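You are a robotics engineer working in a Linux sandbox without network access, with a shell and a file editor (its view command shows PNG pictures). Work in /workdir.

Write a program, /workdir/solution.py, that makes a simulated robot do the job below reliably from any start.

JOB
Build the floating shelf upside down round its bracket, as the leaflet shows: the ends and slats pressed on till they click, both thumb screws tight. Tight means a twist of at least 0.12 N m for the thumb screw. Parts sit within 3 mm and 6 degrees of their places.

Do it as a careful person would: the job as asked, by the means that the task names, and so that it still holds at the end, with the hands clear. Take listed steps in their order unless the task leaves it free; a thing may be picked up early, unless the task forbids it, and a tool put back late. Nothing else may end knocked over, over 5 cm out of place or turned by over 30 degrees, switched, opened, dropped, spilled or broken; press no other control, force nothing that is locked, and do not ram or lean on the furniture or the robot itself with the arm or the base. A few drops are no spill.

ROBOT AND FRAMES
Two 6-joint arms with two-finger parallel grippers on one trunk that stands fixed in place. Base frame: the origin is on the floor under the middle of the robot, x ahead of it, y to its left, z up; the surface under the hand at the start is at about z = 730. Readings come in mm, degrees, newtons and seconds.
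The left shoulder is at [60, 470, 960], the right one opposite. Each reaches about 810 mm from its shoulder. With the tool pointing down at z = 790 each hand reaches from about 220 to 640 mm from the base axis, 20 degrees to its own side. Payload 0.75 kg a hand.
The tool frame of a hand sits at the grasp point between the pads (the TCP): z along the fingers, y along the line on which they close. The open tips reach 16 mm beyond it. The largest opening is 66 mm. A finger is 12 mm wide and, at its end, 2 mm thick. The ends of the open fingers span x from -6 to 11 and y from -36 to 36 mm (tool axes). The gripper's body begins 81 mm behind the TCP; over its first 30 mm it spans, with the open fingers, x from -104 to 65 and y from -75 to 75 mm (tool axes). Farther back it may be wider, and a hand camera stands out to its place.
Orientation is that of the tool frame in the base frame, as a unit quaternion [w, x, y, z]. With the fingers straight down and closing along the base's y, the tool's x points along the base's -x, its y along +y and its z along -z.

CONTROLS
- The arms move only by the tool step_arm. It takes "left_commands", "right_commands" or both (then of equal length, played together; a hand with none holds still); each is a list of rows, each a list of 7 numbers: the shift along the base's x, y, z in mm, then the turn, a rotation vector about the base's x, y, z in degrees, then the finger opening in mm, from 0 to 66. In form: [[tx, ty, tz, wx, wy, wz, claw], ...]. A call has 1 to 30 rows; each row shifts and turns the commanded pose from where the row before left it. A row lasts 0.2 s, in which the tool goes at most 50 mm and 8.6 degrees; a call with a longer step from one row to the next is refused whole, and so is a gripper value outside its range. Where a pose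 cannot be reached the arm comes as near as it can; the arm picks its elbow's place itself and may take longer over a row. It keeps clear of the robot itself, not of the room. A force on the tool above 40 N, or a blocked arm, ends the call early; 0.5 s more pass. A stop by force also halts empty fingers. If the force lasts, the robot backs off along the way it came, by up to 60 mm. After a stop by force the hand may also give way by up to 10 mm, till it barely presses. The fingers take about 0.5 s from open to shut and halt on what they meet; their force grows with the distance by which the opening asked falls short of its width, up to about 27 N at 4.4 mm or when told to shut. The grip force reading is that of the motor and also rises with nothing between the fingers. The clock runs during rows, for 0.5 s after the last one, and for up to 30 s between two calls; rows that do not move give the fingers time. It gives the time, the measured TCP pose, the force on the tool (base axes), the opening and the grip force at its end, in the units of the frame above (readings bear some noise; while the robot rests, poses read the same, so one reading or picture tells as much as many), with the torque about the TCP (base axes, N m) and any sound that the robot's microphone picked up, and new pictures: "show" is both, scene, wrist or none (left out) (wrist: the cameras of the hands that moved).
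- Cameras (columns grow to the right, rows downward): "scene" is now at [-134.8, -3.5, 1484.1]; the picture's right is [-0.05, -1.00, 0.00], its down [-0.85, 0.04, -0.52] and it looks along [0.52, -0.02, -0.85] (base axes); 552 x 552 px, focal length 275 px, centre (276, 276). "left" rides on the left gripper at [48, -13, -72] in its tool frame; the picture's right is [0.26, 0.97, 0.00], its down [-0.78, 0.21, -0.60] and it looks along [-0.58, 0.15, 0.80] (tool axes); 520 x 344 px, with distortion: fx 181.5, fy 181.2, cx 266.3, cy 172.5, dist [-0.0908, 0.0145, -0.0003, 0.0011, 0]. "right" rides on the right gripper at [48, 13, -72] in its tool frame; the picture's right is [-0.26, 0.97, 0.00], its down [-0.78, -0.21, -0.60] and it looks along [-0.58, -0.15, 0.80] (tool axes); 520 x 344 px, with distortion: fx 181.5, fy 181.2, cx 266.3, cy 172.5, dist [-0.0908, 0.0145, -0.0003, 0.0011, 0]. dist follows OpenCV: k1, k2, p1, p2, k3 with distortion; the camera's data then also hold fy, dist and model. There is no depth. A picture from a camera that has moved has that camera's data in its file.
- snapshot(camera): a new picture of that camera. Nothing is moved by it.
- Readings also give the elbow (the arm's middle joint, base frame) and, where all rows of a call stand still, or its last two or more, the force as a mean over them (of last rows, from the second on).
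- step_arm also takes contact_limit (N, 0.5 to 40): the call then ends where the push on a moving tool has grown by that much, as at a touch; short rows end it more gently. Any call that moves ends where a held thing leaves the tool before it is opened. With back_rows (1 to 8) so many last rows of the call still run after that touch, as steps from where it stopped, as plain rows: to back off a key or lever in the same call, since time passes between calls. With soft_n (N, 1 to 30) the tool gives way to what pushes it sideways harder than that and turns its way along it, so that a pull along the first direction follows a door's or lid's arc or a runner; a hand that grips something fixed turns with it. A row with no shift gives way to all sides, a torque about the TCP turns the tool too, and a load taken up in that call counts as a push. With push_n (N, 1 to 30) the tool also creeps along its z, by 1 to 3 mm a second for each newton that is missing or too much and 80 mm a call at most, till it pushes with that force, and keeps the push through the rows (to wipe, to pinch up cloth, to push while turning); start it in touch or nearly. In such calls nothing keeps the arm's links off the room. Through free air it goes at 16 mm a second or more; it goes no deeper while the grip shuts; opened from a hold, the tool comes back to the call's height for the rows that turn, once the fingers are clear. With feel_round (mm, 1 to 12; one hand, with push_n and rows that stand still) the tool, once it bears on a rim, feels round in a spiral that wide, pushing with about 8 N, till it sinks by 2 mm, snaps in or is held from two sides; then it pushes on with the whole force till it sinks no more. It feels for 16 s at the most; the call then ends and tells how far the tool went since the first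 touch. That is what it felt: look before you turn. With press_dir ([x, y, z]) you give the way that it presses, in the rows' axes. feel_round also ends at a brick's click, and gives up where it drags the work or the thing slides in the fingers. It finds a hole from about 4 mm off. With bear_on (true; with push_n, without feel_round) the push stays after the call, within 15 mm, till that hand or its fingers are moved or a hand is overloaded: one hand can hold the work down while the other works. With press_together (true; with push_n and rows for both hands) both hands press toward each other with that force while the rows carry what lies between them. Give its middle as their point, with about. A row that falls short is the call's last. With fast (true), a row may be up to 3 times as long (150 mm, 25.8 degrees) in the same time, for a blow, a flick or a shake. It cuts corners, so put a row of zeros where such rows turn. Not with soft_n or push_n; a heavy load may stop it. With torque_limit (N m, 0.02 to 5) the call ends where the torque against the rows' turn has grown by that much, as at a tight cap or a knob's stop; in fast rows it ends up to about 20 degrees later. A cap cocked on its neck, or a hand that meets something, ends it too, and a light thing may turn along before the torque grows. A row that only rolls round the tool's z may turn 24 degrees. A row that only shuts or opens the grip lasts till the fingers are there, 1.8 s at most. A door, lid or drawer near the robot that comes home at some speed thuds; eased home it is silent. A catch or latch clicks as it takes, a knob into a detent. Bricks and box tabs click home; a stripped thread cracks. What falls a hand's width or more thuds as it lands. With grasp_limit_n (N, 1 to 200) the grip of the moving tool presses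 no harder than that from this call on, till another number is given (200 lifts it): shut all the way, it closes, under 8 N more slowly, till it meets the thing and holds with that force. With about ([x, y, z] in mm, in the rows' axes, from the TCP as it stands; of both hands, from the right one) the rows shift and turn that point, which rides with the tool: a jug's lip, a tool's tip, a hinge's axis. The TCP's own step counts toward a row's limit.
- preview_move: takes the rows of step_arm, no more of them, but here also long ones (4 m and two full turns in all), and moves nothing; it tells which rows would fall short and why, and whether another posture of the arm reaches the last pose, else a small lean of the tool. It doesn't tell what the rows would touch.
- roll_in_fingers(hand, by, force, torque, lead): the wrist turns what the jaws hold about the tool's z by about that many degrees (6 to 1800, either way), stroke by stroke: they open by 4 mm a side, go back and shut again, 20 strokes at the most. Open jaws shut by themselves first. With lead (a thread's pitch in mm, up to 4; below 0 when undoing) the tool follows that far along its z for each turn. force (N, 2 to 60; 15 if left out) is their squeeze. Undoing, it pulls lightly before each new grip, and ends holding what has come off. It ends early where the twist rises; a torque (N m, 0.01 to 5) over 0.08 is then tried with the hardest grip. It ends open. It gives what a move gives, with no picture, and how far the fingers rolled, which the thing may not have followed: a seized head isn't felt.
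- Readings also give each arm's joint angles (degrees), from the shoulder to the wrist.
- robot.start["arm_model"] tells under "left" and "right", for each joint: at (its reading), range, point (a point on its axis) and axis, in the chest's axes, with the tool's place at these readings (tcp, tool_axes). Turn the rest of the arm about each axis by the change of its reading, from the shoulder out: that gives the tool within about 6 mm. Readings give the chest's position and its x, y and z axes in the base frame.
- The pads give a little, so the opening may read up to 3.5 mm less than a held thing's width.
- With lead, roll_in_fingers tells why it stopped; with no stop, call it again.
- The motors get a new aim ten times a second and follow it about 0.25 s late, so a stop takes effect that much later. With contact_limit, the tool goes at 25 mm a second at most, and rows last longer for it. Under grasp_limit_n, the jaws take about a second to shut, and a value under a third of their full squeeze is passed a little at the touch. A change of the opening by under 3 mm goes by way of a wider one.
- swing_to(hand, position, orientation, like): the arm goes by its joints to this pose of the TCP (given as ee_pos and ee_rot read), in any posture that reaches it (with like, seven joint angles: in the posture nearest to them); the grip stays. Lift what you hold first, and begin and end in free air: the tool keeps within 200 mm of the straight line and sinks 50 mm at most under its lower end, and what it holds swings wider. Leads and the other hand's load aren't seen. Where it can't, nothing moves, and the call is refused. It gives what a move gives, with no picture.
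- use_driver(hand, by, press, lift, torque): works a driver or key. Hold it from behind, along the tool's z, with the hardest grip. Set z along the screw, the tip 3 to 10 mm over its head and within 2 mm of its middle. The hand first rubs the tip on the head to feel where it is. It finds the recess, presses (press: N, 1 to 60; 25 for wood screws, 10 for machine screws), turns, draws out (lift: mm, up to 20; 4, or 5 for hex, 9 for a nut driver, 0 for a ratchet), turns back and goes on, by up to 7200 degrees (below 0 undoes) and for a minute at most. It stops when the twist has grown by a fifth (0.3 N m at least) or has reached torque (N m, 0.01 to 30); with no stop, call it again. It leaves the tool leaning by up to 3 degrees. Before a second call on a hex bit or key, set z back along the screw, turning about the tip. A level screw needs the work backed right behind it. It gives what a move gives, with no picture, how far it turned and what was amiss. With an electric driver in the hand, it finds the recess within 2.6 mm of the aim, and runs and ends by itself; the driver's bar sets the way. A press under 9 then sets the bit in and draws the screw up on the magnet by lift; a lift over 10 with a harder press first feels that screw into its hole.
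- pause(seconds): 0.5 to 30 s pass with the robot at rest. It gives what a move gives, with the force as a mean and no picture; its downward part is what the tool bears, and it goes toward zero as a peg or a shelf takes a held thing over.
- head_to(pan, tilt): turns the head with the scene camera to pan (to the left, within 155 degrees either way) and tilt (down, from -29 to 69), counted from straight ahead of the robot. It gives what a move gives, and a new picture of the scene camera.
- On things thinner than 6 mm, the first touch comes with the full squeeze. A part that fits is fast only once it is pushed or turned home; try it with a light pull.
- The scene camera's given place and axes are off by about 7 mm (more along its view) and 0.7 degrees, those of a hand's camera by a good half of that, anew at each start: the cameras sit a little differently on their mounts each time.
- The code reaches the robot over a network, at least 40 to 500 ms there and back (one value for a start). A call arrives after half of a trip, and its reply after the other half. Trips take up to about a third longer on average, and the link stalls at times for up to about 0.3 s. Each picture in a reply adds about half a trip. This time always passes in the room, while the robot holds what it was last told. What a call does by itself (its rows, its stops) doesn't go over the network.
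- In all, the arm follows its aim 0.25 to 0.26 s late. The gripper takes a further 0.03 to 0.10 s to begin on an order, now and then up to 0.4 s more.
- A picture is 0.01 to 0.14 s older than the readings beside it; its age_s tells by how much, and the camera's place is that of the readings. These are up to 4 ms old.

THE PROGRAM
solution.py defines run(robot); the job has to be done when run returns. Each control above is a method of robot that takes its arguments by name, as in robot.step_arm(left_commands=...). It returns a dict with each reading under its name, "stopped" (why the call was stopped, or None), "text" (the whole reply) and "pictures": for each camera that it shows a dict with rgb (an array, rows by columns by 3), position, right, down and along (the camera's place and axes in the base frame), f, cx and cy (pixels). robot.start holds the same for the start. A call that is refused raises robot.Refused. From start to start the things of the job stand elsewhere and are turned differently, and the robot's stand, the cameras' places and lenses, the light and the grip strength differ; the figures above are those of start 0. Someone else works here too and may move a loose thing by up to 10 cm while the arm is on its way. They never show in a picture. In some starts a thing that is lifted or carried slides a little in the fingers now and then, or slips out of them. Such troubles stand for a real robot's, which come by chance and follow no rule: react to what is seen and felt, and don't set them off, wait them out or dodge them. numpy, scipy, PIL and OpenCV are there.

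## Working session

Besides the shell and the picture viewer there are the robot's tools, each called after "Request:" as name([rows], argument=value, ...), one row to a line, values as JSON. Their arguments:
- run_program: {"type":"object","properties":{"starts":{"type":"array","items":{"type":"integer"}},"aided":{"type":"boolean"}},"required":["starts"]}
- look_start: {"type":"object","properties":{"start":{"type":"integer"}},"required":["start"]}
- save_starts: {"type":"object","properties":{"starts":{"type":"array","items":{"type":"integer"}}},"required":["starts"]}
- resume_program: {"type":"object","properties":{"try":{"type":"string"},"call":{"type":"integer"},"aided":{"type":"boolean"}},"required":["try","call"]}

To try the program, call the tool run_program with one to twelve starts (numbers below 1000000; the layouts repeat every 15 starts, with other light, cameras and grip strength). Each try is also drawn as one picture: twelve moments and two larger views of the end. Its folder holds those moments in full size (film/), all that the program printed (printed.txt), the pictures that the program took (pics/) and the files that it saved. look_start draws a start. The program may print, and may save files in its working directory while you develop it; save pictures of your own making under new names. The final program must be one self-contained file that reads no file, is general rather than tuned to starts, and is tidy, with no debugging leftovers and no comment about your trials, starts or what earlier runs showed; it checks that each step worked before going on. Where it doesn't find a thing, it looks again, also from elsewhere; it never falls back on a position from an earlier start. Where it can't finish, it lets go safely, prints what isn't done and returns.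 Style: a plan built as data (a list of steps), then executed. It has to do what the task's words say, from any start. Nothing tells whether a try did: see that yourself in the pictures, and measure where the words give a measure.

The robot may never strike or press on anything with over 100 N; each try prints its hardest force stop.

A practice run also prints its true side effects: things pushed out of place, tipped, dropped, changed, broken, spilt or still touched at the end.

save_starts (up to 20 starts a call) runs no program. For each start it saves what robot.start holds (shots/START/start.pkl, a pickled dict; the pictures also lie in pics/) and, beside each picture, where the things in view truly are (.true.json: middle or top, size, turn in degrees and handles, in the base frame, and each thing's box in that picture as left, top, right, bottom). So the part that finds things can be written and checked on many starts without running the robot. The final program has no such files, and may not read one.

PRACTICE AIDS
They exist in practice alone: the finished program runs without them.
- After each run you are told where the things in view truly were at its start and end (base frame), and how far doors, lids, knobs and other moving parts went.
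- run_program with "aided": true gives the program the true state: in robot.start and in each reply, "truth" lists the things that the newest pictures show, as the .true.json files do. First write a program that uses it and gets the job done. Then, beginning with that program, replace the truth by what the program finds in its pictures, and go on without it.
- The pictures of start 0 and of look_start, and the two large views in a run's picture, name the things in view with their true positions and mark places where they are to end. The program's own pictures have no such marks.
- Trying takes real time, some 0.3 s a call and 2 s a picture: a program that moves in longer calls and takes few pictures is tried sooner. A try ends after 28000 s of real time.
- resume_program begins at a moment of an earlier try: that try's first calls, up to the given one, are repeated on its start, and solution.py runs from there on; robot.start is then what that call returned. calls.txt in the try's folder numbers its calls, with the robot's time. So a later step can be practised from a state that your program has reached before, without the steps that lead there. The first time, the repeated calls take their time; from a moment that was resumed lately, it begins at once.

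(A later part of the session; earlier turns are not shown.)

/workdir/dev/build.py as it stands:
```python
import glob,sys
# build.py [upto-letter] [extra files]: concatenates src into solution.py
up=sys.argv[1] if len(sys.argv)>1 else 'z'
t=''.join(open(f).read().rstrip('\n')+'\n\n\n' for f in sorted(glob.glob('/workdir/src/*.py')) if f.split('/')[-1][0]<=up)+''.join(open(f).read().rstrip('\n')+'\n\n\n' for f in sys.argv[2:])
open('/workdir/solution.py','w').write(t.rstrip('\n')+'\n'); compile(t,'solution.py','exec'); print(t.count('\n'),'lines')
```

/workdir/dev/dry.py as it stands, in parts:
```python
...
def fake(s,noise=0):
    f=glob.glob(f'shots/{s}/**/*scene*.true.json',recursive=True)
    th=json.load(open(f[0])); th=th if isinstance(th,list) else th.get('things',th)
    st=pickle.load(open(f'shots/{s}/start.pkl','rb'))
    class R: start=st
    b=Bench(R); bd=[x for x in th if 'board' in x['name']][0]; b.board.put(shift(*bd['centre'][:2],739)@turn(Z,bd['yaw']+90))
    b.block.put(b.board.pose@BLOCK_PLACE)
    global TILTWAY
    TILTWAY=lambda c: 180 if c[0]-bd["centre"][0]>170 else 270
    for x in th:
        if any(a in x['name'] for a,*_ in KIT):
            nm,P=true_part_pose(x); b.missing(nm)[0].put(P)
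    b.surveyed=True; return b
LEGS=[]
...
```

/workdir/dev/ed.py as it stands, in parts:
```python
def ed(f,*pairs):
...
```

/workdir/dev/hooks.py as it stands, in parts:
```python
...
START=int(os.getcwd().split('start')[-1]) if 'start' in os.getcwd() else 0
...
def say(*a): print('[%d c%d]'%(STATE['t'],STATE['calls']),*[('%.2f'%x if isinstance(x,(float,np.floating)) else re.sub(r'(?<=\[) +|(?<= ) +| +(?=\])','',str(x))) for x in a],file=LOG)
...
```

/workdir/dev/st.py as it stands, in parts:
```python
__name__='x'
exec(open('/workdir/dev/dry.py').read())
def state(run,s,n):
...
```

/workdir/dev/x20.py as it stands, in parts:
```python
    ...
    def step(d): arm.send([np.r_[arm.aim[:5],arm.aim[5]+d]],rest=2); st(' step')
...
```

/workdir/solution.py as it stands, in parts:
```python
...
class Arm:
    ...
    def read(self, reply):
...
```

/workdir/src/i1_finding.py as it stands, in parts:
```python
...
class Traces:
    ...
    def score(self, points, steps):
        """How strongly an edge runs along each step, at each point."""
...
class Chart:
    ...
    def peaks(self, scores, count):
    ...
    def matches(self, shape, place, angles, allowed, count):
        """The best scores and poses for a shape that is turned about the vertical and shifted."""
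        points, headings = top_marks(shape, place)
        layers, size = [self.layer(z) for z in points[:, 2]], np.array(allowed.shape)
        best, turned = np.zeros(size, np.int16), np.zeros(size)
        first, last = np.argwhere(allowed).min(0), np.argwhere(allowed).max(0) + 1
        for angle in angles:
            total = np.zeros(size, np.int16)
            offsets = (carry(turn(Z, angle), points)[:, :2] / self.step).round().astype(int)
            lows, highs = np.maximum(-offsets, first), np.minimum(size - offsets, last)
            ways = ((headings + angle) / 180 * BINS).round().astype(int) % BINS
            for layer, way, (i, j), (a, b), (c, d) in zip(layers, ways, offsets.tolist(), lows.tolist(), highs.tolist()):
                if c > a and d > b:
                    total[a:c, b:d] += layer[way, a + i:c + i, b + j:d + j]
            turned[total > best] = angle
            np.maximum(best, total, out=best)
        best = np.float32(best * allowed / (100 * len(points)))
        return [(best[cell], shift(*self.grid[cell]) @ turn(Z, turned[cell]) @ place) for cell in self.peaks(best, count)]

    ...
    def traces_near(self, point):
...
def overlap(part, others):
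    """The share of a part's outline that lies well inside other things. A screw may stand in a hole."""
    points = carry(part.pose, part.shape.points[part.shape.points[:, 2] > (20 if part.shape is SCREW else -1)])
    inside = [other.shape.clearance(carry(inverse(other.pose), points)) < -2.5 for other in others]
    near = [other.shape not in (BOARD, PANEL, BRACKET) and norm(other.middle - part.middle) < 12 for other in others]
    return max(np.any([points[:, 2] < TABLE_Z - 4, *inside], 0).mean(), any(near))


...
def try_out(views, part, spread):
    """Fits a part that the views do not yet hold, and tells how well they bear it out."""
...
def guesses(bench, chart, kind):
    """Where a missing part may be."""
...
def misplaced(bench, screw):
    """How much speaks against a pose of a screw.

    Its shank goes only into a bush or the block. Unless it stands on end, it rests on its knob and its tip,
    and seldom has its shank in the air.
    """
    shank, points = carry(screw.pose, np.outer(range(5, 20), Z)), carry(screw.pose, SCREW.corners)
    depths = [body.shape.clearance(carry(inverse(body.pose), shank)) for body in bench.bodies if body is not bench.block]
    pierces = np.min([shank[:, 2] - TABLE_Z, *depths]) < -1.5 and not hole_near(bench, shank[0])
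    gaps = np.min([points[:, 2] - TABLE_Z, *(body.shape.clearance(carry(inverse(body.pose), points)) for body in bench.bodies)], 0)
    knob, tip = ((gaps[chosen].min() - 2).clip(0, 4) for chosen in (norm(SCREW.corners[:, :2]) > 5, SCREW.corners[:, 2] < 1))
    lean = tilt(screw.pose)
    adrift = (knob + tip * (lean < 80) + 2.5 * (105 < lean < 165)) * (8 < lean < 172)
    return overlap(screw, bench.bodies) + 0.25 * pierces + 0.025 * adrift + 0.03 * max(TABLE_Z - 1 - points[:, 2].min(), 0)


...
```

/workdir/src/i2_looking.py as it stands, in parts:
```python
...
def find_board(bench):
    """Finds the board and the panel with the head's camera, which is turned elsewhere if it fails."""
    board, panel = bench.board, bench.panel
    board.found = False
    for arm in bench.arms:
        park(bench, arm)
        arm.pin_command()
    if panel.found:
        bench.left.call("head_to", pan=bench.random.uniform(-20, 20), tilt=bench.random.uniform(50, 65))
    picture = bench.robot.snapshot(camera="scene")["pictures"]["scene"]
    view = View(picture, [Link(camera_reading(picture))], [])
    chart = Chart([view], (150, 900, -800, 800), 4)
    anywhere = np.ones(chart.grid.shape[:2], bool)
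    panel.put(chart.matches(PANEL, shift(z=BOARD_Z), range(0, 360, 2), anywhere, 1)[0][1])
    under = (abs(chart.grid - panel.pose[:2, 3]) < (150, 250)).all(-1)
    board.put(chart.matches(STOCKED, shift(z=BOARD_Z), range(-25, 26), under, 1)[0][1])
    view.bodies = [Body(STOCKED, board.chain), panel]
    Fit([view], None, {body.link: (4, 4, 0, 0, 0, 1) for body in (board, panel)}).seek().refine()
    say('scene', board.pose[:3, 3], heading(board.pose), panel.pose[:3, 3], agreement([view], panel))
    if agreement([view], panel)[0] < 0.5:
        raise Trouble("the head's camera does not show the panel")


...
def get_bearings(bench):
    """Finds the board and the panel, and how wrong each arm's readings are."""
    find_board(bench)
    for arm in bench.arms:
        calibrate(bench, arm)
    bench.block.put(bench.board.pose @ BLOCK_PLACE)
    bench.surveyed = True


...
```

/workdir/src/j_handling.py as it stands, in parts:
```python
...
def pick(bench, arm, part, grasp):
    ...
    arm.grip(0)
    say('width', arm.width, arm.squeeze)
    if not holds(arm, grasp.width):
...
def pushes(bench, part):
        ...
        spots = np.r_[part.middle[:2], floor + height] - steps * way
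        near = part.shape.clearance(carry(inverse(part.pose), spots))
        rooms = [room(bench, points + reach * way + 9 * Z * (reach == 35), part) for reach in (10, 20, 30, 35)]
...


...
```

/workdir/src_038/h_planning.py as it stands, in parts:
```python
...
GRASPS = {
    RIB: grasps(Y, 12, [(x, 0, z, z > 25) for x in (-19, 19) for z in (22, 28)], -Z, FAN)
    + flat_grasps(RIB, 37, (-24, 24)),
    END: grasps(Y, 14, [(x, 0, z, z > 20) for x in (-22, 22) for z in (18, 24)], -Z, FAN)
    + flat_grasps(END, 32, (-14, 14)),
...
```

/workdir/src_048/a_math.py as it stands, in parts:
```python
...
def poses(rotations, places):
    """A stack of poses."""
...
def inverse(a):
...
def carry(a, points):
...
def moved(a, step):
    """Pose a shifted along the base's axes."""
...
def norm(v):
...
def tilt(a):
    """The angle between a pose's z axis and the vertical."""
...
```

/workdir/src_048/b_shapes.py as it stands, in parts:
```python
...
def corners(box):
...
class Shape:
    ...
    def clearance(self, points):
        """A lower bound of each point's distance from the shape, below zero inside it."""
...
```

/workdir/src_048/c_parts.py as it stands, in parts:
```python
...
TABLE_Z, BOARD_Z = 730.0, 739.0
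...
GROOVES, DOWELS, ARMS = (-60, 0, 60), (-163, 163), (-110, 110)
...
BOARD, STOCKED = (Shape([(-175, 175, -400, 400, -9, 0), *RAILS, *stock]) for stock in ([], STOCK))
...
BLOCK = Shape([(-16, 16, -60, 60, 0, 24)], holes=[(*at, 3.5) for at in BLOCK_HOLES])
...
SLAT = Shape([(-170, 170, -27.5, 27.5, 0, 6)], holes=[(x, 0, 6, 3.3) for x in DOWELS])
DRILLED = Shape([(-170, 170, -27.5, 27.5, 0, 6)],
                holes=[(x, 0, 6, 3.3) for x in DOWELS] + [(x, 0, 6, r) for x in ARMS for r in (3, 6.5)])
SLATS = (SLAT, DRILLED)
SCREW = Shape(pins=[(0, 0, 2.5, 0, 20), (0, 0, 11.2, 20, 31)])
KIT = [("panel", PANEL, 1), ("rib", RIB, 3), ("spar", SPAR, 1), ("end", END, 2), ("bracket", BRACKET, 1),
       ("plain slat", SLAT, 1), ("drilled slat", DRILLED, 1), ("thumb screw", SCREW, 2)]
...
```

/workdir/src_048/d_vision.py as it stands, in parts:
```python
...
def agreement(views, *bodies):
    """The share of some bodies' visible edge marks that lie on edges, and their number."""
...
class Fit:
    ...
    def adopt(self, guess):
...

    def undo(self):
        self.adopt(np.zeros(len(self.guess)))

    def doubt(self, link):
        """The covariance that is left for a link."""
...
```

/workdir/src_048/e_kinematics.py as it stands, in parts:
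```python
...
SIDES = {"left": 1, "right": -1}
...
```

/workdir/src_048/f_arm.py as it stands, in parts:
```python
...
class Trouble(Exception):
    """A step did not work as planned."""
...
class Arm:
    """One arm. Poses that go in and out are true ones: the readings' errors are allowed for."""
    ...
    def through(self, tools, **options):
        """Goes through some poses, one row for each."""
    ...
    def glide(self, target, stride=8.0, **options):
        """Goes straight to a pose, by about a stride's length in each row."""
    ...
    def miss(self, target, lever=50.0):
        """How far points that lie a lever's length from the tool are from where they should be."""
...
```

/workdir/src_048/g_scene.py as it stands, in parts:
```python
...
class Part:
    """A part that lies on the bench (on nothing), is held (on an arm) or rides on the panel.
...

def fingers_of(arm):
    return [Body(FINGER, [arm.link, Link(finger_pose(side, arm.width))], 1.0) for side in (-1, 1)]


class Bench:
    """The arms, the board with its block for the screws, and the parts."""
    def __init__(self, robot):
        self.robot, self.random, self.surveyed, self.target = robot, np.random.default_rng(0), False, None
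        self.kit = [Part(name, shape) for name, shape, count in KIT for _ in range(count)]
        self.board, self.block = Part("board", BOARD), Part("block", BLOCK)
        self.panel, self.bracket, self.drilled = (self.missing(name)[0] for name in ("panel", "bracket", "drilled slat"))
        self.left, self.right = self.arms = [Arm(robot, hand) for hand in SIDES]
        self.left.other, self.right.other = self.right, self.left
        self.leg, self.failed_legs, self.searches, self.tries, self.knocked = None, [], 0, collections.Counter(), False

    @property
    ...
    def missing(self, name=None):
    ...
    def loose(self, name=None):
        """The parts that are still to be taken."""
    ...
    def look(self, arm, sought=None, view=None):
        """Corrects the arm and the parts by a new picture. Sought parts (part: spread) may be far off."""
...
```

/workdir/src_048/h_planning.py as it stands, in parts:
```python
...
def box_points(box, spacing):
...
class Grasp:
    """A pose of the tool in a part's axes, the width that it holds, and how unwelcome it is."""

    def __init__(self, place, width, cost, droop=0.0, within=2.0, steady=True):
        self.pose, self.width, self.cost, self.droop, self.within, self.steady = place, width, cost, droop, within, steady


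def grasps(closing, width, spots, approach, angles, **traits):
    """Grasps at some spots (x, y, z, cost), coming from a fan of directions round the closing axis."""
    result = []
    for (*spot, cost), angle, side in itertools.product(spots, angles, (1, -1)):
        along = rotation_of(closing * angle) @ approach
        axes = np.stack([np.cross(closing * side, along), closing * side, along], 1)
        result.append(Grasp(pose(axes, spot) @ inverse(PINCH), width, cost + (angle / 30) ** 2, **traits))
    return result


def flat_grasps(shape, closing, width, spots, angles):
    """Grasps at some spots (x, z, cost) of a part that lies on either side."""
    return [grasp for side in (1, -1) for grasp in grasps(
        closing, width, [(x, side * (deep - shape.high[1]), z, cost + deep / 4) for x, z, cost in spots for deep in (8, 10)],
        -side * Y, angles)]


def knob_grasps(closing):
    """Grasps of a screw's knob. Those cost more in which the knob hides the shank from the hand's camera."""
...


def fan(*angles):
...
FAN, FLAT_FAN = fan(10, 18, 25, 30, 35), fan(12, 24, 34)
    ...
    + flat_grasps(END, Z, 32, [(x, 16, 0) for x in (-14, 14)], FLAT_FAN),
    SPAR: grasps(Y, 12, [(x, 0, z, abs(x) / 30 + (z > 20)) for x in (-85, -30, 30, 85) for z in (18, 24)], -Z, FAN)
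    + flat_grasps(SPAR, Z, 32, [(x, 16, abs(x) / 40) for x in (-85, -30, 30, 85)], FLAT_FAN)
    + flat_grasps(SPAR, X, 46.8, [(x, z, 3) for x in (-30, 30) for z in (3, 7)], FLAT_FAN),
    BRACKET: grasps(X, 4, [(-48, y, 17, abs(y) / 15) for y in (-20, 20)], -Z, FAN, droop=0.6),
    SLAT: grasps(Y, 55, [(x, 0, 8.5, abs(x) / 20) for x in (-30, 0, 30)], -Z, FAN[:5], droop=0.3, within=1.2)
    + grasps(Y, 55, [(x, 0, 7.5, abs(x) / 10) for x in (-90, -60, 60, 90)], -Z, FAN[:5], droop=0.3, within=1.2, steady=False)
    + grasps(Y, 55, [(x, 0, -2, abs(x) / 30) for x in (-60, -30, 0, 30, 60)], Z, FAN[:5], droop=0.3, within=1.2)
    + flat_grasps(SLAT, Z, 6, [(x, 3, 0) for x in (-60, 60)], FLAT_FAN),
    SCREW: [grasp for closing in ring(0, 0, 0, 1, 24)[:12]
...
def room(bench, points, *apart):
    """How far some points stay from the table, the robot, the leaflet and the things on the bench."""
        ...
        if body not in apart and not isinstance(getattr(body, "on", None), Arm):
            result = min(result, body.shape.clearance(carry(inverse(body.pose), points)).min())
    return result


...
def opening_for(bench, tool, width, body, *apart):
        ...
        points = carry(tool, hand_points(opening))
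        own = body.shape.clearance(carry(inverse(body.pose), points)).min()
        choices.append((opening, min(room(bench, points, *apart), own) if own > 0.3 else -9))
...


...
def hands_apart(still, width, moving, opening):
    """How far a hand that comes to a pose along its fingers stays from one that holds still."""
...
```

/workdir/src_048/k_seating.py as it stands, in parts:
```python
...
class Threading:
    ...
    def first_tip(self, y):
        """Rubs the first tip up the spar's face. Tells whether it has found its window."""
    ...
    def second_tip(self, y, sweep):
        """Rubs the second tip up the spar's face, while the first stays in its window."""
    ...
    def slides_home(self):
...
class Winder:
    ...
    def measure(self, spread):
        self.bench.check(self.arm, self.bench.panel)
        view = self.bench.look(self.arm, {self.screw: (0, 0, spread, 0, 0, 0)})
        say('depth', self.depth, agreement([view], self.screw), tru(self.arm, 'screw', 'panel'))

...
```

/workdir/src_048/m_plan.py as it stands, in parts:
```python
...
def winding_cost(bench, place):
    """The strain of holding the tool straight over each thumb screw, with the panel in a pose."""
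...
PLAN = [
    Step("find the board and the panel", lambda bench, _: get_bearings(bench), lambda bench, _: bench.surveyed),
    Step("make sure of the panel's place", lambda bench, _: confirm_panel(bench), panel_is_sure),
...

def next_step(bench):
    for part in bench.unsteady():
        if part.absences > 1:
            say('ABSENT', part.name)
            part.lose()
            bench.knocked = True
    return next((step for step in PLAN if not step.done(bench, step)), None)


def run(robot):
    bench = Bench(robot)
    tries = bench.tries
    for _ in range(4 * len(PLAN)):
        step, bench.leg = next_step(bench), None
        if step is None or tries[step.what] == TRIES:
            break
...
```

```bash
cd /workdir; cat src/a_* | head -40; cat src/f_*; cat > dev/final.py <<'E'
# builds the final solution.py: src without the logging statements
import ast,glob,sys,builtins,re
t=''.join(open(f).read().rstrip('\n')+'\n\n\n' for f in sorted(glob.glob('/workdir/src/*.py'))).rstrip('\n')+'\n'
drop=set()
for n in ast.walk(ast.parse(t)):
    if isinstance(n,ast.Expr) and isinstance(n.value,ast.Call) and getattr(n.value.func,'id','') in('say','NOTE'): drop|=set(range(n.lineno,n.end_lineno+1))
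t=''.join(l for k,l in enumerate(t.splitlines(True),1) if k not in drop)
tree=ast.parse(t); out=sys.argv[1] if len(sys.argv)>1 else '/workdir/solution.py'; open(out,'w').write(t); print(t.count('\n'),'lines ->',out)
loads=[n.id for n in ast.walk(tree) if isinstance(n,ast.Name) and isinstance(n.ctx,ast.Load)]+[n.attr for n in ast.walk(tree) if isinstance(n,ast.Attribute) and isinstance(n.ctx,ast.Load)]
defs=set(dir(builtins))
for n in ast.walk(tree):
    if isinstance(n,(ast.FunctionDef,ast.ClassDef)):
        defs.add(n.name)
        if n.name not in loads and not n.name.startswith('__') and n.name!='run': print('unused',n.name)
    if isinstance(n,ast.FunctionDef):
        L={m.id for m in ast.walk(n) if isinstance(m,ast.Name) and isinstance(m.ctx,ast.Load)}
        for v in {m.id for m in ast.walk(n) if isinstance(m,ast.Name) and isinstance(m.ctx,ast.Store)}-L-{'_'}: print('unused local',n.name,v)
        for a in n.args.args:
            if a.arg not in L and a.arg not in('_','self'): print('unused arg',n.name,a.arg)
    if isinstance(n,ast.Name) and isinstance(n.ctx,ast.Store):
        defs.add(n.id)
        if n.id not in loads and n.id!='_': print('unused name',n.id)
    if isinstance(n,ast.Attribute) and isinstance(n.ctx,ast.Store) and n.attr not in loads: print('unused attr',n.attr)
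    if isinstance(n,ast.arg): defs.add(n.arg)
    if isinstance(n,ast.ExceptHandler) and n.name: defs.add(n.name)
    if isinstance(n,(ast.Import,ast.ImportFrom)):
        for a in n.names:
            defs.add(a.asname or a.name)
            if (a.asname or a.name) not in loads: print('unused import',a.name)
print('undefined',{n.id for n in ast.walk(tree) if isinstance(n,ast.Name)}-defs,'; over 120:',sum(len(l)>120 for l in t.split('\n')))
E
python dev/final.py /tmp/final.py; python --version
```

```text
"""Builds the floating shelf upside down round its bracket.

Lengths are in mm and angles in degrees. A pose is a 4 x 4 matrix. Things are found by
fitting edge models to the pictures, and the same fits correct the arms' readings.
"""
import collections
import copy
import functools
import itertools
import re

import cv2
import numpy as np
from scipy.linalg import block_diag
from scipy.spatial import ConvexHull
from scipy.spatial.transform import Rotation

# ---------------------------------------------------------------- poses

X, Y, Z = np.eye(3)


def pose(rotation=None, place=(0, 0, 0)):
    result = np.eye(4)
    result[:3, 3] = place
    if rotation is not None:
        result[:3, :3] = rotation
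    return result


def poses(rotations, places):
    """A stack of poses."""
    result = np.tile(np.eye(4), (len(places), 1, 1))
    result[:, :3, :3], result[:, :3, 3] = rotations.as_matrix(), places
    return result


def shift(x=0.0, y=0.0, z=0.0):
    return pose(None, (x, y, z))

# ---------------------------------------------------------------- moving an arm

FULL_OPENING = 66.0
ROWS_PER_CALL = 30
PLAY = np.array([0.09, 1.1, 0.3, 0.12, 0.1, 0.06])
STIFFNESS = np.array([3000, 3900, 6000, 2700, 2700, 2000])
# How wrong the readings may be: six joint angles, the shoulder's place and tilt, and a
# passing error at the tool that is forgotten as the arm moves on.
ERROR_SPREAD = np.array([1.3, 0.2, 0.4, 2.2, 1.6, 2.2, 14, 14, 4, 0.2, 0.25, 0.4, 0.4, 0.5, 0.1, 0.1, 0.1])
PASSING = slice(11, 17)


class Trouble(Exception):
    """A step did not work as planned."""


def tool_reading(reply, hand):
    w, x, y, z = reply[hand + "_ee_rot"]
    return pose(Rotation.from_quat([x, y, z, w]).as_matrix(), reply[hand + "_ee_pos"])


def camera_reading(picture):
    return pose(squared(np.stack([picture["right"], picture["down"], picture["along"]], 1)), picture["position"])


class Arm:
    """One arm. Poses that go in and out are true ones: the readings' errors are allowed for."""

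    def __init__(self, robot, hand):
        self.robot, self.hand, self.other = robot, hand, None
        self.forget()
        self.mount = Link(inverse(tool_reading(robot.start, hand)) @ camera_reading(robot.start["pictures"][hand]))
        self.joints, self.held, self.clicks = None, None, 0
        self.reply = robot.start
        self.read(robot.start)
        self.start_afresh()
        self.command[:3, :3], self.opening = DOWN[:3, :3], FULL_OPENING

    def forget(self):
        self.errors, self.doubt = np.zeros(len(ERROR_SPREAD)), np.diag(ERROR_SPREAD ** 2)

    def true_pose(self, joints, errors=None):
        errors = self.errors if errors is None else errors
        return self.footing(errors) @ forward(self.hand, joints + errors[:6]) @ twist(errors[PASSING])

    def footing(self, errors):
        return shift(*shoulder(self.hand)) @ twist(np.r_[errors[6:11], 0]) @ shift(*-shoulder(self.hand))

    def joints_for(self, target, near=None):
        plain = inverse(self.footing(self.errors)) @ target @ inverse(twist(self.errors[PASSING]))
        return solve(self.hand, plain, near) - self.errors[:6]

    @property
    def pose(self):
        return self.link.value

    @property
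    def torque(self):
        return np.array(self.reply[self.hand + "_ft_torque"])

    def read(self, reply):
        sign = -SIDES[self.hand]
        rough = np.delete(reply[self.hand + "_joint angles"], 2) * (sign, 1, 1, sign, 1, sign)
        joints = solve(self.hand, tool_reading(reply, self.hand), rough)
        joints = rough if np.isnan(joints).any() else joints
        if self.joints is not None:
            keep = np.ones(len(ERROR_SPREAD))
            keep[PASSING] = np.exp(-norm(joints - self.joints) / 40)
            self.errors = self.errors * keep
            self.doubt = self.doubt * np.outer(keep, keep) + np.diag(ERROR_SPREAD ** 2 * (1 - keep ** 2))
        self.joints, self.link = joints, Link(self.true_pose(joints))
        self.width, self.squeeze = reply[self.hand + "_gripper_width"], reply[self.hand + "_grip_force"]

    def call(self, control, **options):
        try:
            self.reply = getattr(self.robot, control)(**options)
        except self.robot.Refused as refusal:
            self.start_afresh()
            raise Trouble(f"a move of the {self.hand} arm was refused: {refusal}") from refusal
        self.read(self.reply)
        self.other.read(self.reply)
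        heard = " ".join(re.findall(r"heard:.*", self.reply["text"]))
        self.clicks += len(re.findall(r"snap|click", heard)) - heard.count("pop")
        return self.reply

    def error_rates(self):
        here = self.true_pose(self.joints)
        return np.array([gap(here, self.true_pose(self.joints, self.errors + step * 0.01)) * 100
                         for step in np.eye(len(self.errors))]).T

    def spread(self):
        """How far the tool may be from where it is thought to be."""
        rates = self.error_rates()
        return np.linalg.cholesky(rates @ self.doubt @ rates.T + np.diag([0.1, 0.1, 0.1, 0.04, 0.04, 0.04]) ** 2)

    def learn(self, doubt):
        """Takes in where a picture has put the tool's link, and the covariance left by that picture."""
        rates, spread = self.error_rates(), self.spread()
        before = spread @ spread.T
        gain = self.doubt @ rates.T @ np.linalg.inv(before)
        self.errors = self.errors + gain @ gap(self.true_pose(self.joints), self.pose)
        self.doubt = self.doubt - gain @ (before - doubt) @ gain.T

    def send(self, aims, rest=0, **options):
        """Commands these joint angles, one row each, then some rows of rest."""
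        rows, sag = [], np.nan_to_num(solve(self.hand, self.command, self.aim) - self.aim)
        for self.aim in aims:
            here, last = forward(self.hand, self.aim + sag), self.command
            step = np.r_[here[:3, 3] - last[:3, 3], vector_of(here @ inverse(last))]
            rolls = not step[:3].round(1).any() and norm(np.cross(step[3:], last[:3, 2])) < 0.1
            count = int(max(norm(step[:3]) / 49, norm(step[3:]) / (23 if rolls else 8.5))) + 1
            step = np.r_[(step[:3] / count).round(1), (step[3:] / count).round(2)]
            rows += [[*map(float, step), self.opening]] * count
            self.command = pose(rotation_of(step[3:] * count) @ last[:3, :3], last[:3, 3] + step[:3] * count)
        rows += [[0.0] * 6 + [float(self.opening)]] * rest
        for first in range(0, len(rows), ROWS_PER_CALL):
            reply = self.call("step_arm", **{self.hand + "_commands": rows[first:first + ROWS_PER_CALL]}, **options)
            if reply["stopped"] or "out of reach" in reply["text"]:
                self.start_afresh()
                raise Trouble(f"the {self.hand} arm was stopped: {reply['stopped'] or 'it does not reach'}")

    def start_afresh(self):
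        """Takes the commanded pose to be the measured one."""
        self.aim, self.wound, self.command = self.joints, np.zeros(6), forward(self.hand, self.joints)

    def pin_command(self):
        """In free air, makes the commanded pose exactly what it is thought to be."""
        x, y, z, w = Rotation.from_matrix(self.command[:3, :3]).as_quat()
        self.call("swing_to", hand=self.hand, position=self.command[:3, 3].tolist(), orientation=[w, x, y, z],
                  like=list(self.reply[self.hand + "_joint angles"]))

    def relax(self):
        """Eases each joint into the middle of its play, where the shaking of a roll does not move it."""
        self.send(list(np.linspace(self.aim, self.joints, 7)[1:]))

    def roll_to(self, angle, stride=20.0, **options):
        """Turns the last joint alone."""
        angles = np.linspace(self.aim[5], angle, int(abs(angle - self.aim[5]) / stride) + 2)[1:]
        self.send([np.r_[self.aim[:5], each] for each in angles], **options)

    def follow(self, path, rest=0, push=None, **options):
        """Goes through these joint angles, leading each joint by the play that its friction takes up.

        With push, a force and a torque about the tool, the joints' springs are wound up to give it.
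        """
        if np.isnan(path).any():
            raise Trouble(f"the {self.hand} arm does not reach")
        aims, lean = [], ((self.aim - self.wound - self.joints) / PLAY).clip(-1, 1)
        self.wound = np.zeros(6)
        if push is not None:
            self.wound = jacobian(self.hand, path[-1]).T @ (push * np.repeat([np.degrees(1), 1], 3)) / STIFFNESS
        start = since = self.joints
        for last, joints in zip([self.joints, *path], path):
            since = np.where((joints - last) * lean < 0, last, since)
            lean = (lean + (joints - last) / 0.15).clip(-1, 1)
            lean[1] = 1 if self.wound[1] > 0 else lean[1]
            aims.append(joints + lean * PLAY + self.wound)
        self.send(aims, rest, **options)
        if push is None:
            slid, lead = (abs(lean) == 1) & ((self.joints - since) * lean > 0.12), self.aim - self.joints
            trust = min(0.3 + abs(self.joints - start).max() / 10, 1)
            self.aim = self.aim + trust * (np.where(slid, lean * PLAY, lead.clip(-PLAY, PLAY)) - lead)

    def through(self, tools, **options):
        """Goes through some poses, one row for each."""
        path = [self.joints]
        for tool in tools:
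            path.append(self.joints_for(tool, path[-1]))
        self.follow(path[1:], **options)

    def glide(self, target, stride=8.0, **options):
        """Goes straight to a pose, by about a stride's length in each row."""
        step = gap(self.pose, target)
        count = int(max(norm(step[:3]) / stride, norm(step[3:]) / (stride / 2))) + 1
        self.through([between(self.pose, target, (k + 1) / count) for k in range(count)], **options)

    def miss(self, target, lever=50.0):
        """How far points that lie a lever's length from the tool are from where they should be."""
        step = gap(self.pose, target)
        return np.hypot(norm(step[:3]), lever * np.radians(norm(step[3:])))

    def go(self, target, within=2.5, stride=8.0, lever=50.0, tries=4):
        """Goes straight to a pose and corrects till it is near enough. Tells whether it got there."""
        for _ in range(tries):
            if self.miss(target, lever) < within:
                break
            self.glide(target, stride, rest=int(self.miss(target) > 12))
        return self.miss(target, lever) < within

    def grip(self, opening, **options):
        self.opening = float(np.clip(opening, 0, FULL_OPENING))
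        self.send([], rest=2, **options)
3010 lines -> /tmp/final.py
unused undo
unused local measure view
unused attr squeeze
undefined set() ; over 120: 36
Python 3.13.15
```

```bash
cd /workdir; cat > /tmp/e.py <<'E'
exec(open('/workdir/dev/ed.py').read())
ed('d_','''    def undo(self):
        self.adopt(np.zeros(len(self.guess)))

''','')
ed('f_','''        self.width, self.squeeze = reply[self.hand + "_gripper_width"], reply[self.hand + "_grip_force"]''','''        self.width = reply[self.hand + "_gripper_width"]''')
ed('j_',"say('width', arm.width, arm.squeeze)","say('width', arm.width)")
ed('k_','''        view = self.bench.look(self.arm, {self.screw: (0, 0, spread, 0, 0, 0)})
        say('depth', self.depth, agreement([view], self.screw), ''','''        self.bench.look(self.arm, {self.screw: (0, 0, spread, 0, 0, 0)})
        say('depth', self.depth, ''')
E
python /tmp/e.py; grep -n '.\{121,\}' src/* | grep -v "say(\|NOTE(" | sed 's/src\///; s/_[a-z]*.py//'
```

```text
d:220:            elite = guesses[np.argsort(((guesses + self.guess @ chosen) ** 2).sum(1) / (3 * total) - scores)[:tries // 20]]
g:85:        self.panel, self.bracket, self.drilled = (self.missing(name)[0] for name in ("panel", "bracket", "drilled slat"))
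h:45:        self.pose, self.width, self.cost, self.droop, self.within, self.steady = place, width, cost, droop, within, steady
h:61:        closing, width, [(x, side * (deep - shape.high[1]), z, cost + deep / 4) for x, z, cost in spots for deep in (8, 10)],
h:80:    RIB: grasps(Y, 12, [(x, 0, z, z > 25) for x in (-19, 19) for z in (22, 28)] + [(-36, 0, 24, 3), (36, 0, 24, 3)], -Z, FAN)
h:83:    END: grasps(Y, 14, [(x, 0, z, z > 20) for x in (-22, 22) for z in (18, 24)] + [(-42, 0, 20, 3), (42, 0, 20, 3)], -Z, FAN)
h:90:    + grasps(Y, 55, [(x, 0, 7.5, abs(x) / 10) for x in (-90, -60, 60, 90)], -Z, FAN[:5], droop=0.3, within=1.2, steady=False)
h:182:        self.costs = np.array([np.full(len(stop.tools), givers[0][0] + 4 if givers else np.inf) for givers in self.givers])
h:190:                    apart = min(hands_apart(a.pose, a.width, b.pose, b.width + 16) for a, b in ((given, taken), (taken, given)))
h:277:    rim = box_points((*np.c_[part.shape.low, part.shape.high][:2].ravel(), 4, 16), 14) if upright else part.shape.points[::3]
h:279:    obstacles = [other for other in bench.parts if other is not part and (part.shape is not SCREW or other in bench.loose())]
h:283:        free = np.minimum(free, body.shape.clearance(carry(inverse(body.pose), points.reshape(-1, 3))).reshape(-1, len(rim)).min(1))
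i1:164:            for layer, way, (i, j), (a, b), (c, d) in zip(layers, ways, offsets.tolist(), lows.tolist(), highs.tolist()):
i1:170:        return [(best[cell], shift(*self.grid[cell]) @ turn(Z, turned[cell]) @ place) for cell in self.peaks(best, count)]
i1:189:                    scores = sum(other.score(points, spans).mean(1) for other in self.traces_near(middle) if other is not own)
i1:212:        spots = shape.points[(norm(shape.edges[:, 1] - shape.edges[:, 0])[shape.owners] > 30) & (abs(shape.steps @ axis) > 1)]
i1:215:            senses = Rotation.concatenate([Rotation.align_vectors(way, axis)[0] for way in (last - first, first - last)])
i1:216:            turns = senses[np.arange(10000) % 2] * Rotation.from_rotvec(np.outer(random.uniform(0, 2 * np.pi, 10000), axis))
i1:221:                places = np.r_[places, np.repeat(places, 30, 0) @ poses(Rotation.from_rotvec(steps[:, 3:], True), steps[:, :3])]
i1:277:    """By how much a part, against the whole picture, is too light or too dark for its kind. A slat is pale underneath."""
i1:311:    for match, place in matches[:2 * count + 2] + [(0.3, part.pose) for part in bench.missing(kind.name) if part.seen_before]:
i1:326:    lines = [ends for ends in chart.lines if (abs(carry(inverse(bench.board.pose), ends.mean(0)) + 25 * X) < (210, 430, 99)).all()]
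i1:380:    known += [carry(part.pose, (x, 0, 6)) for part in bench.parts if part.shape is DRILLED and not part.fast for x in ARMS]
i1:392:    depths = [body.shape.clearance(carry(inverse(body.pose), shank)) for body in bench.bodies if body is not bench.block]
i1:394:    gaps = np.min([points[:, 2] - TABLE_Z, *(body.shape.clearance(carry(inverse(body.pose), points)) for body in bench.bodies)], 0)
i1:395:    knob, tip = ((gaps[chosen].min() - 2).clip(0, 4) for chosen in (norm(SCREW.corners[:, :2]) > 5, SCREW.corners[:, 2] < 1))
i1:398:    return overlap(screw, bench.bodies) + 0.25 * pierces + 0.025 * adrift + 0.03 * max(TABLE_Z - 1 - points[:, 2].min(), 0)
i2:3:STATIONS = [*itertools.product((-170, 160), (-300, -90, 140, 340), [20]), *((-10, y, 20) for y in range(-390, 420, 200))]
i2:133:    scores = [try_out(views, trial, (6, 2)) - norm((trial.pose - panel.pose)[:3, 3]) / 1500 for trial in trials] if views else []
j:98:            arm.through([moved(arm.pose, share * height * Z) for share in np.linspace(0, 1, 2 + height // 10)[1:-1]] + list(tools))
j:193:    return any(body.shape.clearance(carry(inverse(body.pose) @ part.pose, part.shape.points)).min() < 0 for body in zone)
j:245:                        if (free := min(free, *(room(bench, skin + reach * way, part) for reach in (15, 30, 45)))) > 0.5:
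j:259:        for place, stride in ((moved(tool, 15 * Z), 6), (tool, 3), (moved(tool, stroke), 3), (moved(tool, 0.8 * stroke + 60 * Z), 6)):
k:293:        if not any(bracket.first_tip(y) and (bracket.second_tip(y, 5) or bracket.second_tip(-y, 7)) and bracket.slides_home()
m:70:    if (begun and bench.tries[step.what] > 2) or any(part.shape in SLATS and part.seat is not None for part in bench.kit):
m:72:    return norm(miss[:2]) < 9 + 9 * begun and abs(miss[5]) < 4 + 4 * begun and winding_cost(bench, bench.panel.pose) < np.inf
```

```bash
cd /workdir; export OMP_NUM_THREADS=1 OPENBLAS_NUM_THREADS=1; cat > /tmp/e.py <<'E'
exec(open('/workdir/dev/ed.py').read())
ed('d_','''            elite = guesses[np.argsort(((guesses + self.guess @ chosen) ** 2).sum(1) / (3 * total) - scores)[:tries // 20]]
''','''            unlikely = ((guesses + self.guess @ chosen) ** 2).sum(1) / (3 * total)
            elite = guesses[np.argsort(unlikely - scores)[:tries // 20]]
''')
ed('g_','''        self.panel, self.bracket, self.drilled = (self.missing(name)[0] for name in ("panel", "bracket", "drilled slat"))
''','''        [self.panel], [self.bracket], [self.drilled] = map(self.missing, ("panel", "bracket", "drilled slat"))
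''','''def fingers_of(arm):''','''def clearance(body, points):
    """How far each of some points lies outside a body."""
    return body.shape.clearance(carry(inverse(body.pose), points))


def fingers_of(arm):''')
ed('h_','''        self.pose, self.width, self.cost, self.droop, self.within, self.steady = place, width, cost, droop, within, steady
''','''        self.pose, self.width, self.cost = place, width, cost
        self.droop, self.within, self.steady = droop, within, steady
''','''    """A pose of the tool in a part's axes, the width that it holds, and how unwelcome it is."""
''','''    """A pose of the tool in a part's axes, the width that it holds, and how unwelcome it is.

    The part may droop in it, it must be met within some distance, and it may be too unsteady for seating.
    """
''','''    return [grasp for side in (1, -1) for grasp in grasps(
        closing, width, [(x, side * (deep - shape.high[1]), z, cost + deep / 4) for x, z, cost in spots for deep in (8, 10)],
        -side * Y, angles)]
''','''    result = []
    for side in (1, -1):
        sunk = [(x, side * (deep - shape.high[1]), z, cost + deep / 4) for x, z, cost in spots for deep in (8, 10)]
        result += grasps(closing, width, sunk, -side * Y, angles)
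    return result
''',''' for z in (22, 28)] + [(-36, 0, 24, 3), (36, 0, 24, 3)], -Z, FAN)
''',''' for z in (22, 28)], -Z, FAN)
    + grasps(Y, 12, [(x, 0, 24, 3) for x in (-36, 36)], -Z, FAN)
''',''' for z in (18, 24)] + [(-42, 0, 20, 3), (42, 0, 20, 3)], -Z, FAN)
''',''' for z in (18, 24)], -Z, FAN)
    + grasps(Y, 14, [(x, 0, 20, 3) for x in (-42, 42)], -Z, FAN)
''','''    SLAT: grasps(Y, 55, [(x, 0, 8.5, abs(x) / 20) for x in (-30, 0, 30)], -Z, FAN[:5], droop=0.3, within=1.2)
    + grasps(Y, 55, [(x, 0, 7.5, abs(x) / 10) for x in (-90, -60, 60, 90)], -Z, FAN[:5], droop=0.3, within=1.2, steady=False)
    + grasps(Y, 55, [(x, 0, -2, abs(x) / 30) for x in (-60, -30, 0, 30, 60)], Z, FAN[:5], droop=0.3, within=1.2)
''','''    SLAT: slat_grasps([(x, 0, 8.5, abs(x) / 20) for x in (-30, 0, 30)], -Z)
    + slat_grasps([(x, 0, 7.5, abs(x) / 10) for x in (-90, -60, 60, 90)], -Z, steady=False)
    + slat_grasps([(x, 0, -2, abs(x) / 30) for x in (-60, -30, 0, 30, 60)], Z)
''','''def knob_grasps(closing):''','''def slat_grasps(spots, approach, steady=True):
    """Grasps across a slat, which leave little room between the open fingers."""
    return grasps(Y, 55, spots, approach, fan(10, 18), droop=0.3, within=1.2, steady=steady)


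def knob_grasps(closing):''','''        self.costs = np.array([np.full(len(stop.tools), givers[0][0] + 4 if givers else np.inf) for givers in self.givers])
''','''        least = [givers[0][0] + 4 if givers else np.inf for givers in self.givers]
        self.costs = np.outer(least, np.ones(len(stop.tools)))
''','''                    apart = min(hands_apart(a.pose, a.width, b.pose, b.width + 16) for a, b in ((given, taken), (taken, given)))
''','''                    apart = min(hands_apart(still.pose, still.width, moving.pose, moving.width + 16)
                                for still, moving in ((given, taken), (taken, given)))
''','''    rim = box_points((*np.c_[part.shape.low, part.shape.high][:2].ravel(), 4, 16), 14) if upright else part.shape.points[::3]
''','''    foot = (*np.c_[part.shape.low, part.shape.high][:2].ravel(), 4, 16)
    rim = box_points(foot, 14) if upright else part.shape.points[::3]
''','''    obstacles = [other for other in bench.parts if other is not part and (part.shape is not SCREW or other in bench.loose())]
''','''    obstacles = [other for other in (bench.loose() if part.shape is SCREW else bench.parts) if other is not part]
''','''body.shape.clearance(carry(inverse(body.pose), points.reshape(-1, 3))).reshape''','''clearance(body, points.reshape(-1, 3)).reshape''',
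'''min(result, body.shape.clearance(carry(inverse(body.pose), points)).min())''','''min(result, clearance(body, points).min())''',
'''own = body.shape.clearance(carry(inverse(body.pose), points)).min()''','''own = clearance(body, points).min()''')
ed('i1_','''            lows, highs = np.maximum(-offsets, first), np.minimum(size - offsets, last)
''','''            lows, highs = np.maximum(-offsets, first).tolist(), np.minimum(size - offsets, last).tolist()
''','offsets.tolist(), lows.tolist(), highs.tolist()):','offsets.tolist(), lows, highs):',
'''@ place) for cell in self.peaks(best, count)]''','''@ place)
                for cell in self.peaks(best, count)]''',
'''                    scores = sum(other.score(points, spans).mean(1) for other in self.traces_near(middle) if other is not own)
''','''                    others = [other for other in self.traces_near(middle) if other is not own]
                    scores = sum(other.score(points, spans).mean(1) for other in others)
''','''        spots = shape.points[(norm(shape.edges[:, 1] - shape.edges[:, 0])[shape.owners] > 30) & (abs(shape.steps @ axis) > 1)]
''','''        lengths = norm(shape.edges[:, 1] - shape.edges[:, 0])[shape.owners]
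        spots = shape.points[(lengths > 30) & (abs(shape.steps @ axis) > 1)]
''','''            senses = Rotation.concatenate([Rotation.align_vectors(way, axis)[0] for way in (last - first, first - last)])
            turns = senses[np.arange(10000) % 2] * Rotation.from_rotvec(np.outer(random.uniform(0, 2 * np.pi, 10000), axis))
''','''            senses = [Rotation.align_vectors(way, axis)[0] for way in (last - first, first - last)]
            rolls = Rotation.from_rotvec(np.outer(random.uniform(0, 2 * np.pi, 10000), axis))
            turns = Rotation.concatenate(senses)[np.arange(len(rolls)) % 2] * rolls
''','''                places = np.r_[places, np.repeat(places, 30, 0) @ poses(Rotation.from_rotvec(steps[:, 3:], True), steps[:, :3])]
''','''                steps = poses(Rotation.from_rotvec(steps[:, 3:], True), steps[:, :3])
                places = np.r_[places, np.repeat(places, 30, 0) @ steps]
''','''    """By how much a part, against the whole picture, is too light or too dark for its kind. A slat is pale underneath."""''',
'''    """By how much a part is too light or too dark for its kind. A slat is pale underneath."""''',
'''    for match, place in matches[:2 * count + 2] + [(0.3, part.pose) for part in bench.missing(kind.name) if part.seen_before]:
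''','''    last_seen = [(0.3, part.pose) for part in bench.missing(kind.name) if part.seen_before]
    for match, place in matches[:2 * count + 2] + last_seen:
''','''    lines = [ends for ends in chart.lines if (abs(carry(inverse(bench.board.pose), ends.mean(0)) + 25 * X) < (210, 430, 99)).all()]
''','''    lines = [ends for ends in chart.lines
             if (abs(carry(inverse(bench.board.pose), ends.mean(0)) + 25 * X) < (210, 430, 99)).all()]
''','''    known += [carry(part.pose, (x, 0, 6)) for part in bench.parts if part.shape is DRILLED and not part.fast for x in ARMS]
''','''    if bench.drilled in bench.parts and not bench.drilled.fast:
        known += [carry(bench.drilled.pose, (x, 0, 6)) for x in ARMS]
''','''[body.shape.clearance(carry(inverse(body.pose), shank)) for''','''[clearance(body, shank) for''',
'''*(body.shape.clearance(carry(inverse(body.pose), points)) for''','''*(clearance(body, points) for''',
'''[other.shape.clearance(carry(inverse(other.pose), points)) <''','''[clearance(other, points) <''',
'''    knob, tip = ((gaps[chosen].min() - 2).clip(0, 4) for chosen in (norm(SCREW.corners[:, :2]) > 5, SCREW.corners[:, 2] < 1))
''','''    knob, tip = np.clip([gaps[norm(SCREW.corners[:, :2]) > 5].min(), gaps[SCREW.corners[:, 2] < 1].min()], 2, 6) - 2
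''','''    lean = tilt(screw.pose)
''','''    lean, sunk = tilt(screw.pose), max(TABLE_Z - 1 - points[:, 2].min(), 0)
''','''0.03 * max(TABLE_Z - 1 - points[:, 2].min(), 0)''','0.03 * sunk')
ed('i2_','''[20]), *((-10, y, 20)''','''[20]),
            *((-10, y, 20)''','''    scores = [try_out(views, trial, (6, 2)) - norm((trial.pose - panel.pose)[:3, 3]) / 1500 for trial in trials] if views else []
''','''    scores = [try_out(views, trial, (6, 2)) - norm((trial.pose - panel.pose)[:3, 3]) / 1500
              for trial in trials if views]
''')
ed('j_','''            arm.through([moved(arm.pose, share * height * Z) for share in np.linspace(0, 1, 2 + height // 10)[1:-1]] + list(tools))
''','''            rises = np.linspace(0, height, 2 + height // 10)[1:-1]
            arm.through([*(moved(arm.pose, rise * Z) for rise in rises), *tools])
''','''body.shape.clearance(carry(inverse(body.pose) @ part.pose, part.shape.points)).min()''','''clearance(body, carry(part.pose, part.shape.points)).min()''',
'''near = part.shape.clearance(carry(inverse(part.pose), spots))''','near = clearance(part, spots)',
'''                        if (free := min(free, *(room(bench, skin + reach * way, part) for reach in (15, 30, 45)))) > 0.5:
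''','''                        free = min(free, *(room(bench, skin + reach * way, part) for reach in (15, 30, 45)))
                        if free > 0.5:
''','''        for place, stride in ((moved(tool, 15 * Z), 6), (tool, 3), (moved(tool, stroke), 3), (moved(tool, 0.8 * stroke + 60 * Z), 6)):
            arm.glide(place, stride)
''','''        for step, stride in ((15 * Z, 6), (0 * Z, 3), (stroke, 3), (0.8 * stroke + 60 * Z, 6)):
            arm.glide(moved(tool, step), stride)
''')
ed('k_','''        if not any(bracket.first_tip(y) and (bracket.second_tip(y, 5) or bracket.second_tip(-y, 7)) and bracket.slides_home()
                   for y in (0, 1, -1, 0.5, 2, -2)):''','''        if not any(bracket.first_tip(y) and (bracket.second_tip(y, 5) or bracket.second_tip(-y, 7))
                   and bracket.slides_home() for y in (0, 1, -1, 0.5, 2, -2)):''')
ed('m_','''    if (begun and bench.tries[step.what] > 2) or any(part.shape in SLATS and part.seat is not None for part in bench.kit):
        return True
    return norm(miss[:2]) < 9 + 9 * begun and abs(miss[5]) < 4 + 4 * begun and winding_cost(bench, bench.panel.pose) < np.inf
''','''    covered = any(part.shape in SLATS and part.seat is not None for part in bench.kit)
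    near = norm(miss[:2]) < 9 + 9 * begun and abs(miss[5]) < 4 + 4 * begun
    return covered or (begun and bench.tries[step.what] > 2) or (near and winding_cost(bench, bench.panel.pose) < np.inf)
''')
E
python /tmp/e.py; python dev/final.py /tmp/final.py; grep -n '.\{121,\}' /tmp/final.py; grep -n 'clearance' src/b_*; tail -25 dev/dry.py; timeout 300 python dev/dry.py 7 11
```

```text
3041 lines -> /tmp/final.py
undefined set() ; over 120: 1
2856:    return covered or (begun and bench.tries[step.what] > 2) or (near and winding_cost(bench, bench.panel.pose) < np.inf)
117:    def clearance(self, points):
LEGS=[]
def set_out(bench,leg):
    part=leg.start.part; x=''
    if isinstance(leg.start,Passing):
        _,given,place=leg.start.ways[bench.arms.index(leg.arm),GRASPS[part.shape].index(leg.grasp)]
        x='PASS'; say(leg.arm.other.joints_for(place@given.pose),leg.arm.joints_for(place@leg.grasp.pose),hands_apart(given.pose,given.width,leg.grasp.pose,leg.grasp.width+16))
    LEGS.append('%s%s:%s%.0f'%(x,part.name[0],leg.arm.hand[0].upper(),leg.cost)); leg.arm.held=part
def put_down(bench,arm,place):
    LEGS[-1]+='>(%d,%d)'%tuple(carry(inverse(bench.board.pose),place[:3,3])[:2]); arm.held.put(place); arm.held=None
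real_confirm=confirm_panel
def confirm_panel(bench,arm=None): bench.knocked=False
def drag(bench,t):
    leg=best_leg(Stop(bench,bench.panel,bench.panel.pose),Stop(bench,bench.panel,t,lift=80)); LEGS.append('DRAG%d:%.0f'%(round(gap(bench.board.pose,t)[1]),leg.cost)); bench.panel.put(t)
if __name__=='__main__':
  for s in [int(a) for a in sys.argv[1:] if a[0]!='-']:
    b=fake(s); t=time.process_time(); LEGS.clear()
    try:
        while (step:=next_step(b)):
            if step.act is fit:
                arm,seat=fetch(b,step.name,step.seat,step.lift); p=arm.held; arm.held=None; p.put(b.panel.pose@seat@shift(z=-20*(p.shape is SCREW)),b.panel); p.seat=step.seat; p.fast=True
                if p is b.bracket: LEGS.append('REGRIP%.0f'%best_leg(Stop(b,b.bracket,b.bracket.pose),Stop(b,b.bracket,b.bracket.pose)).cost)
            elif step.act is line_up: LEGS.append('REGRIP%.0f'%best_leg(Stop(b,b.bracket,b.bracket.pose),Stop(b,b.bracket,b.bracket.pose)).cost)
            else: step.act(b,step)
    except Trouble as e: LEGS.append('TROUBLE '+str(e))
    print(s,'%.0fs'%(time.process_time()-t),*LEGS,flush=True)
7 20s b:R5>(-104,27) DRAG35:4 r:L5>(-112,48) r:R1 r:L6>(-112,32) r:R1 r:L2 s:L5 e:L5>(-112,48) e:R1 e:L1 b:R2 REGRIP2 p:R3 d:R2 t:L6>(-16,144) t:R2 t:L8
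11 32s DRAG35:2 r:L5>(-112,32) r:R1 r:L5 r:L2 s:L4 e:L5>(-160,240) e:R1 e:L1 b:R2 REGRIP2 p:R2 d:R1 PASSt:R9 t:L2
```

```bash
cd /workdir; export OMP_NUM_THREADS=1 OPENBLAS_NUM_THREADS=1; cat > /tmp/e.py <<'E'
exec(open('/workdir/dev/ed.py').read())
ed('m_','''    return covered or (begun and bench.tries[step.what] > 2) or (near and winding_cost(bench, bench.panel.pose) < np.inf)
''','''    if covered or (begun and bench.tries[step.what] > 2):
        return True
    return near and winding_cost(bench, bench.panel.pose) < np.inf
''','''def next_step(bench):
''','''def next_step(bench):
    """The first step that is not done. If the work gets nowhere, the bench is surveyed afresh, once."""
    if max(bench.tries.values(), default=0) > 4 and bench.surveys == 1 and all(part.seat is None for part in bench.kit):
        say('AFRESH')
        bench.forget()
''','''lambda bench, _: bench.surveyed),''','''lambda bench, _: bench.block.found),''')
ed('g_','''        self.robot, self.random, self.surveyed, self.target = robot, np.random.default_rng(0), False, None
        self.kit = [Part(name, shape) for name, shape, count in KIT for _ in range(count)]
        self.board, self.block = Part("board", BOARD), Part("block", BLOCK)
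        [self.panel], [self.bracket], [self.drilled] = map(self.missing, ("panel", "bracket", "drilled slat"))
        self.left, self.right = self.arms = [Arm(robot, hand) for hand in SIDES]
        self.left.other, self.right.other = self.right, self.left
        self.leg, self.failed_legs, self.searches, self.tries, self.knocked = None, [], 0, collections.Counter(), False
''','''        self.robot, self.random, self.surveys = robot, np.random.default_rng(0), 0
        self.left, self.right = self.arms = [Arm(robot, hand) for hand in SIDES]
        self.left.other, self.right.other = self.right, self.left
        self.forget()

    def forget(self):
        self.kit = [Part(name, shape) for name, shape, count in KIT for _ in range(count)]
        self.board, self.block, self.target = Part("board", BOARD), Part("block", BLOCK), None
        [self.panel], [self.bracket], [self.drilled] = map(self.missing, ("panel", "bracket", "drilled slat"))
        self.leg, self.failed_legs, self.searches, self.tries, self.knocked = None, [], 0, collections.Counter(), False
''')
ed('m_','''    bench = Bench(robot)
    tries = bench.tries
''','''    bench = Bench(robot)
''','''        step, bench.leg = next_step(bench), None
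''','''        step, tries, bench.leg = next_step(bench), bench.tries, None
''')
ed('i2_','''    bench.surveyed = True
''','''    bench.surveys += 1
''','''    if panel.found:
        bench.left.call''','''    if panel.found or bench.surveys:
        bench.left.call''')
ed('/workdir/dev/dry.py','b.surveyed=True;','b.surveys=1;')
open('/workdir/dev/hooks.py','a').write('''
# ---- practice only: starts 5000..5499 pretend that the panel cannot be slid till the bench is surveyed afresh
if 5000<=START<5500:
    _drag=drag
    def drag(bench,target):
        if bench.surveys<2: raise Trouble('pretended')
        _drag(bench,target)
''')
E
python /tmp/e.py; grep -n surveyed src/* dev/hooks.py dev/st.py dev/lib.py | grep -v surveyed_area; python dev/final.py /tmp/final.py; timeout 300 python dev/dry.py 0; python dev/build.py z dev/hooks.py; cp -r src src_049
```

```text
src/m_plan.py:231:    """The first step that is not done. If the work gets nowhere, the bench is surveyed afresh, once."""
dev/hooks.py:125:# ---- practice only: starts 5000..5499 pretend that the panel cannot be slid till the bench is surveyed afresh
3048 lines -> /tmp/final.py
undefined set() ; over 120: 0
0 12s t:L4>(144,295) DRAG5:3 r:L5>(-112,32) r:R1 r:L3 r:L1 s:L3 e:L5>(-112,0) e:R1 e:L1 b:R2 REGRIP2 p:R2 d:R1 t:L5 t:L2
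3214 lines
```

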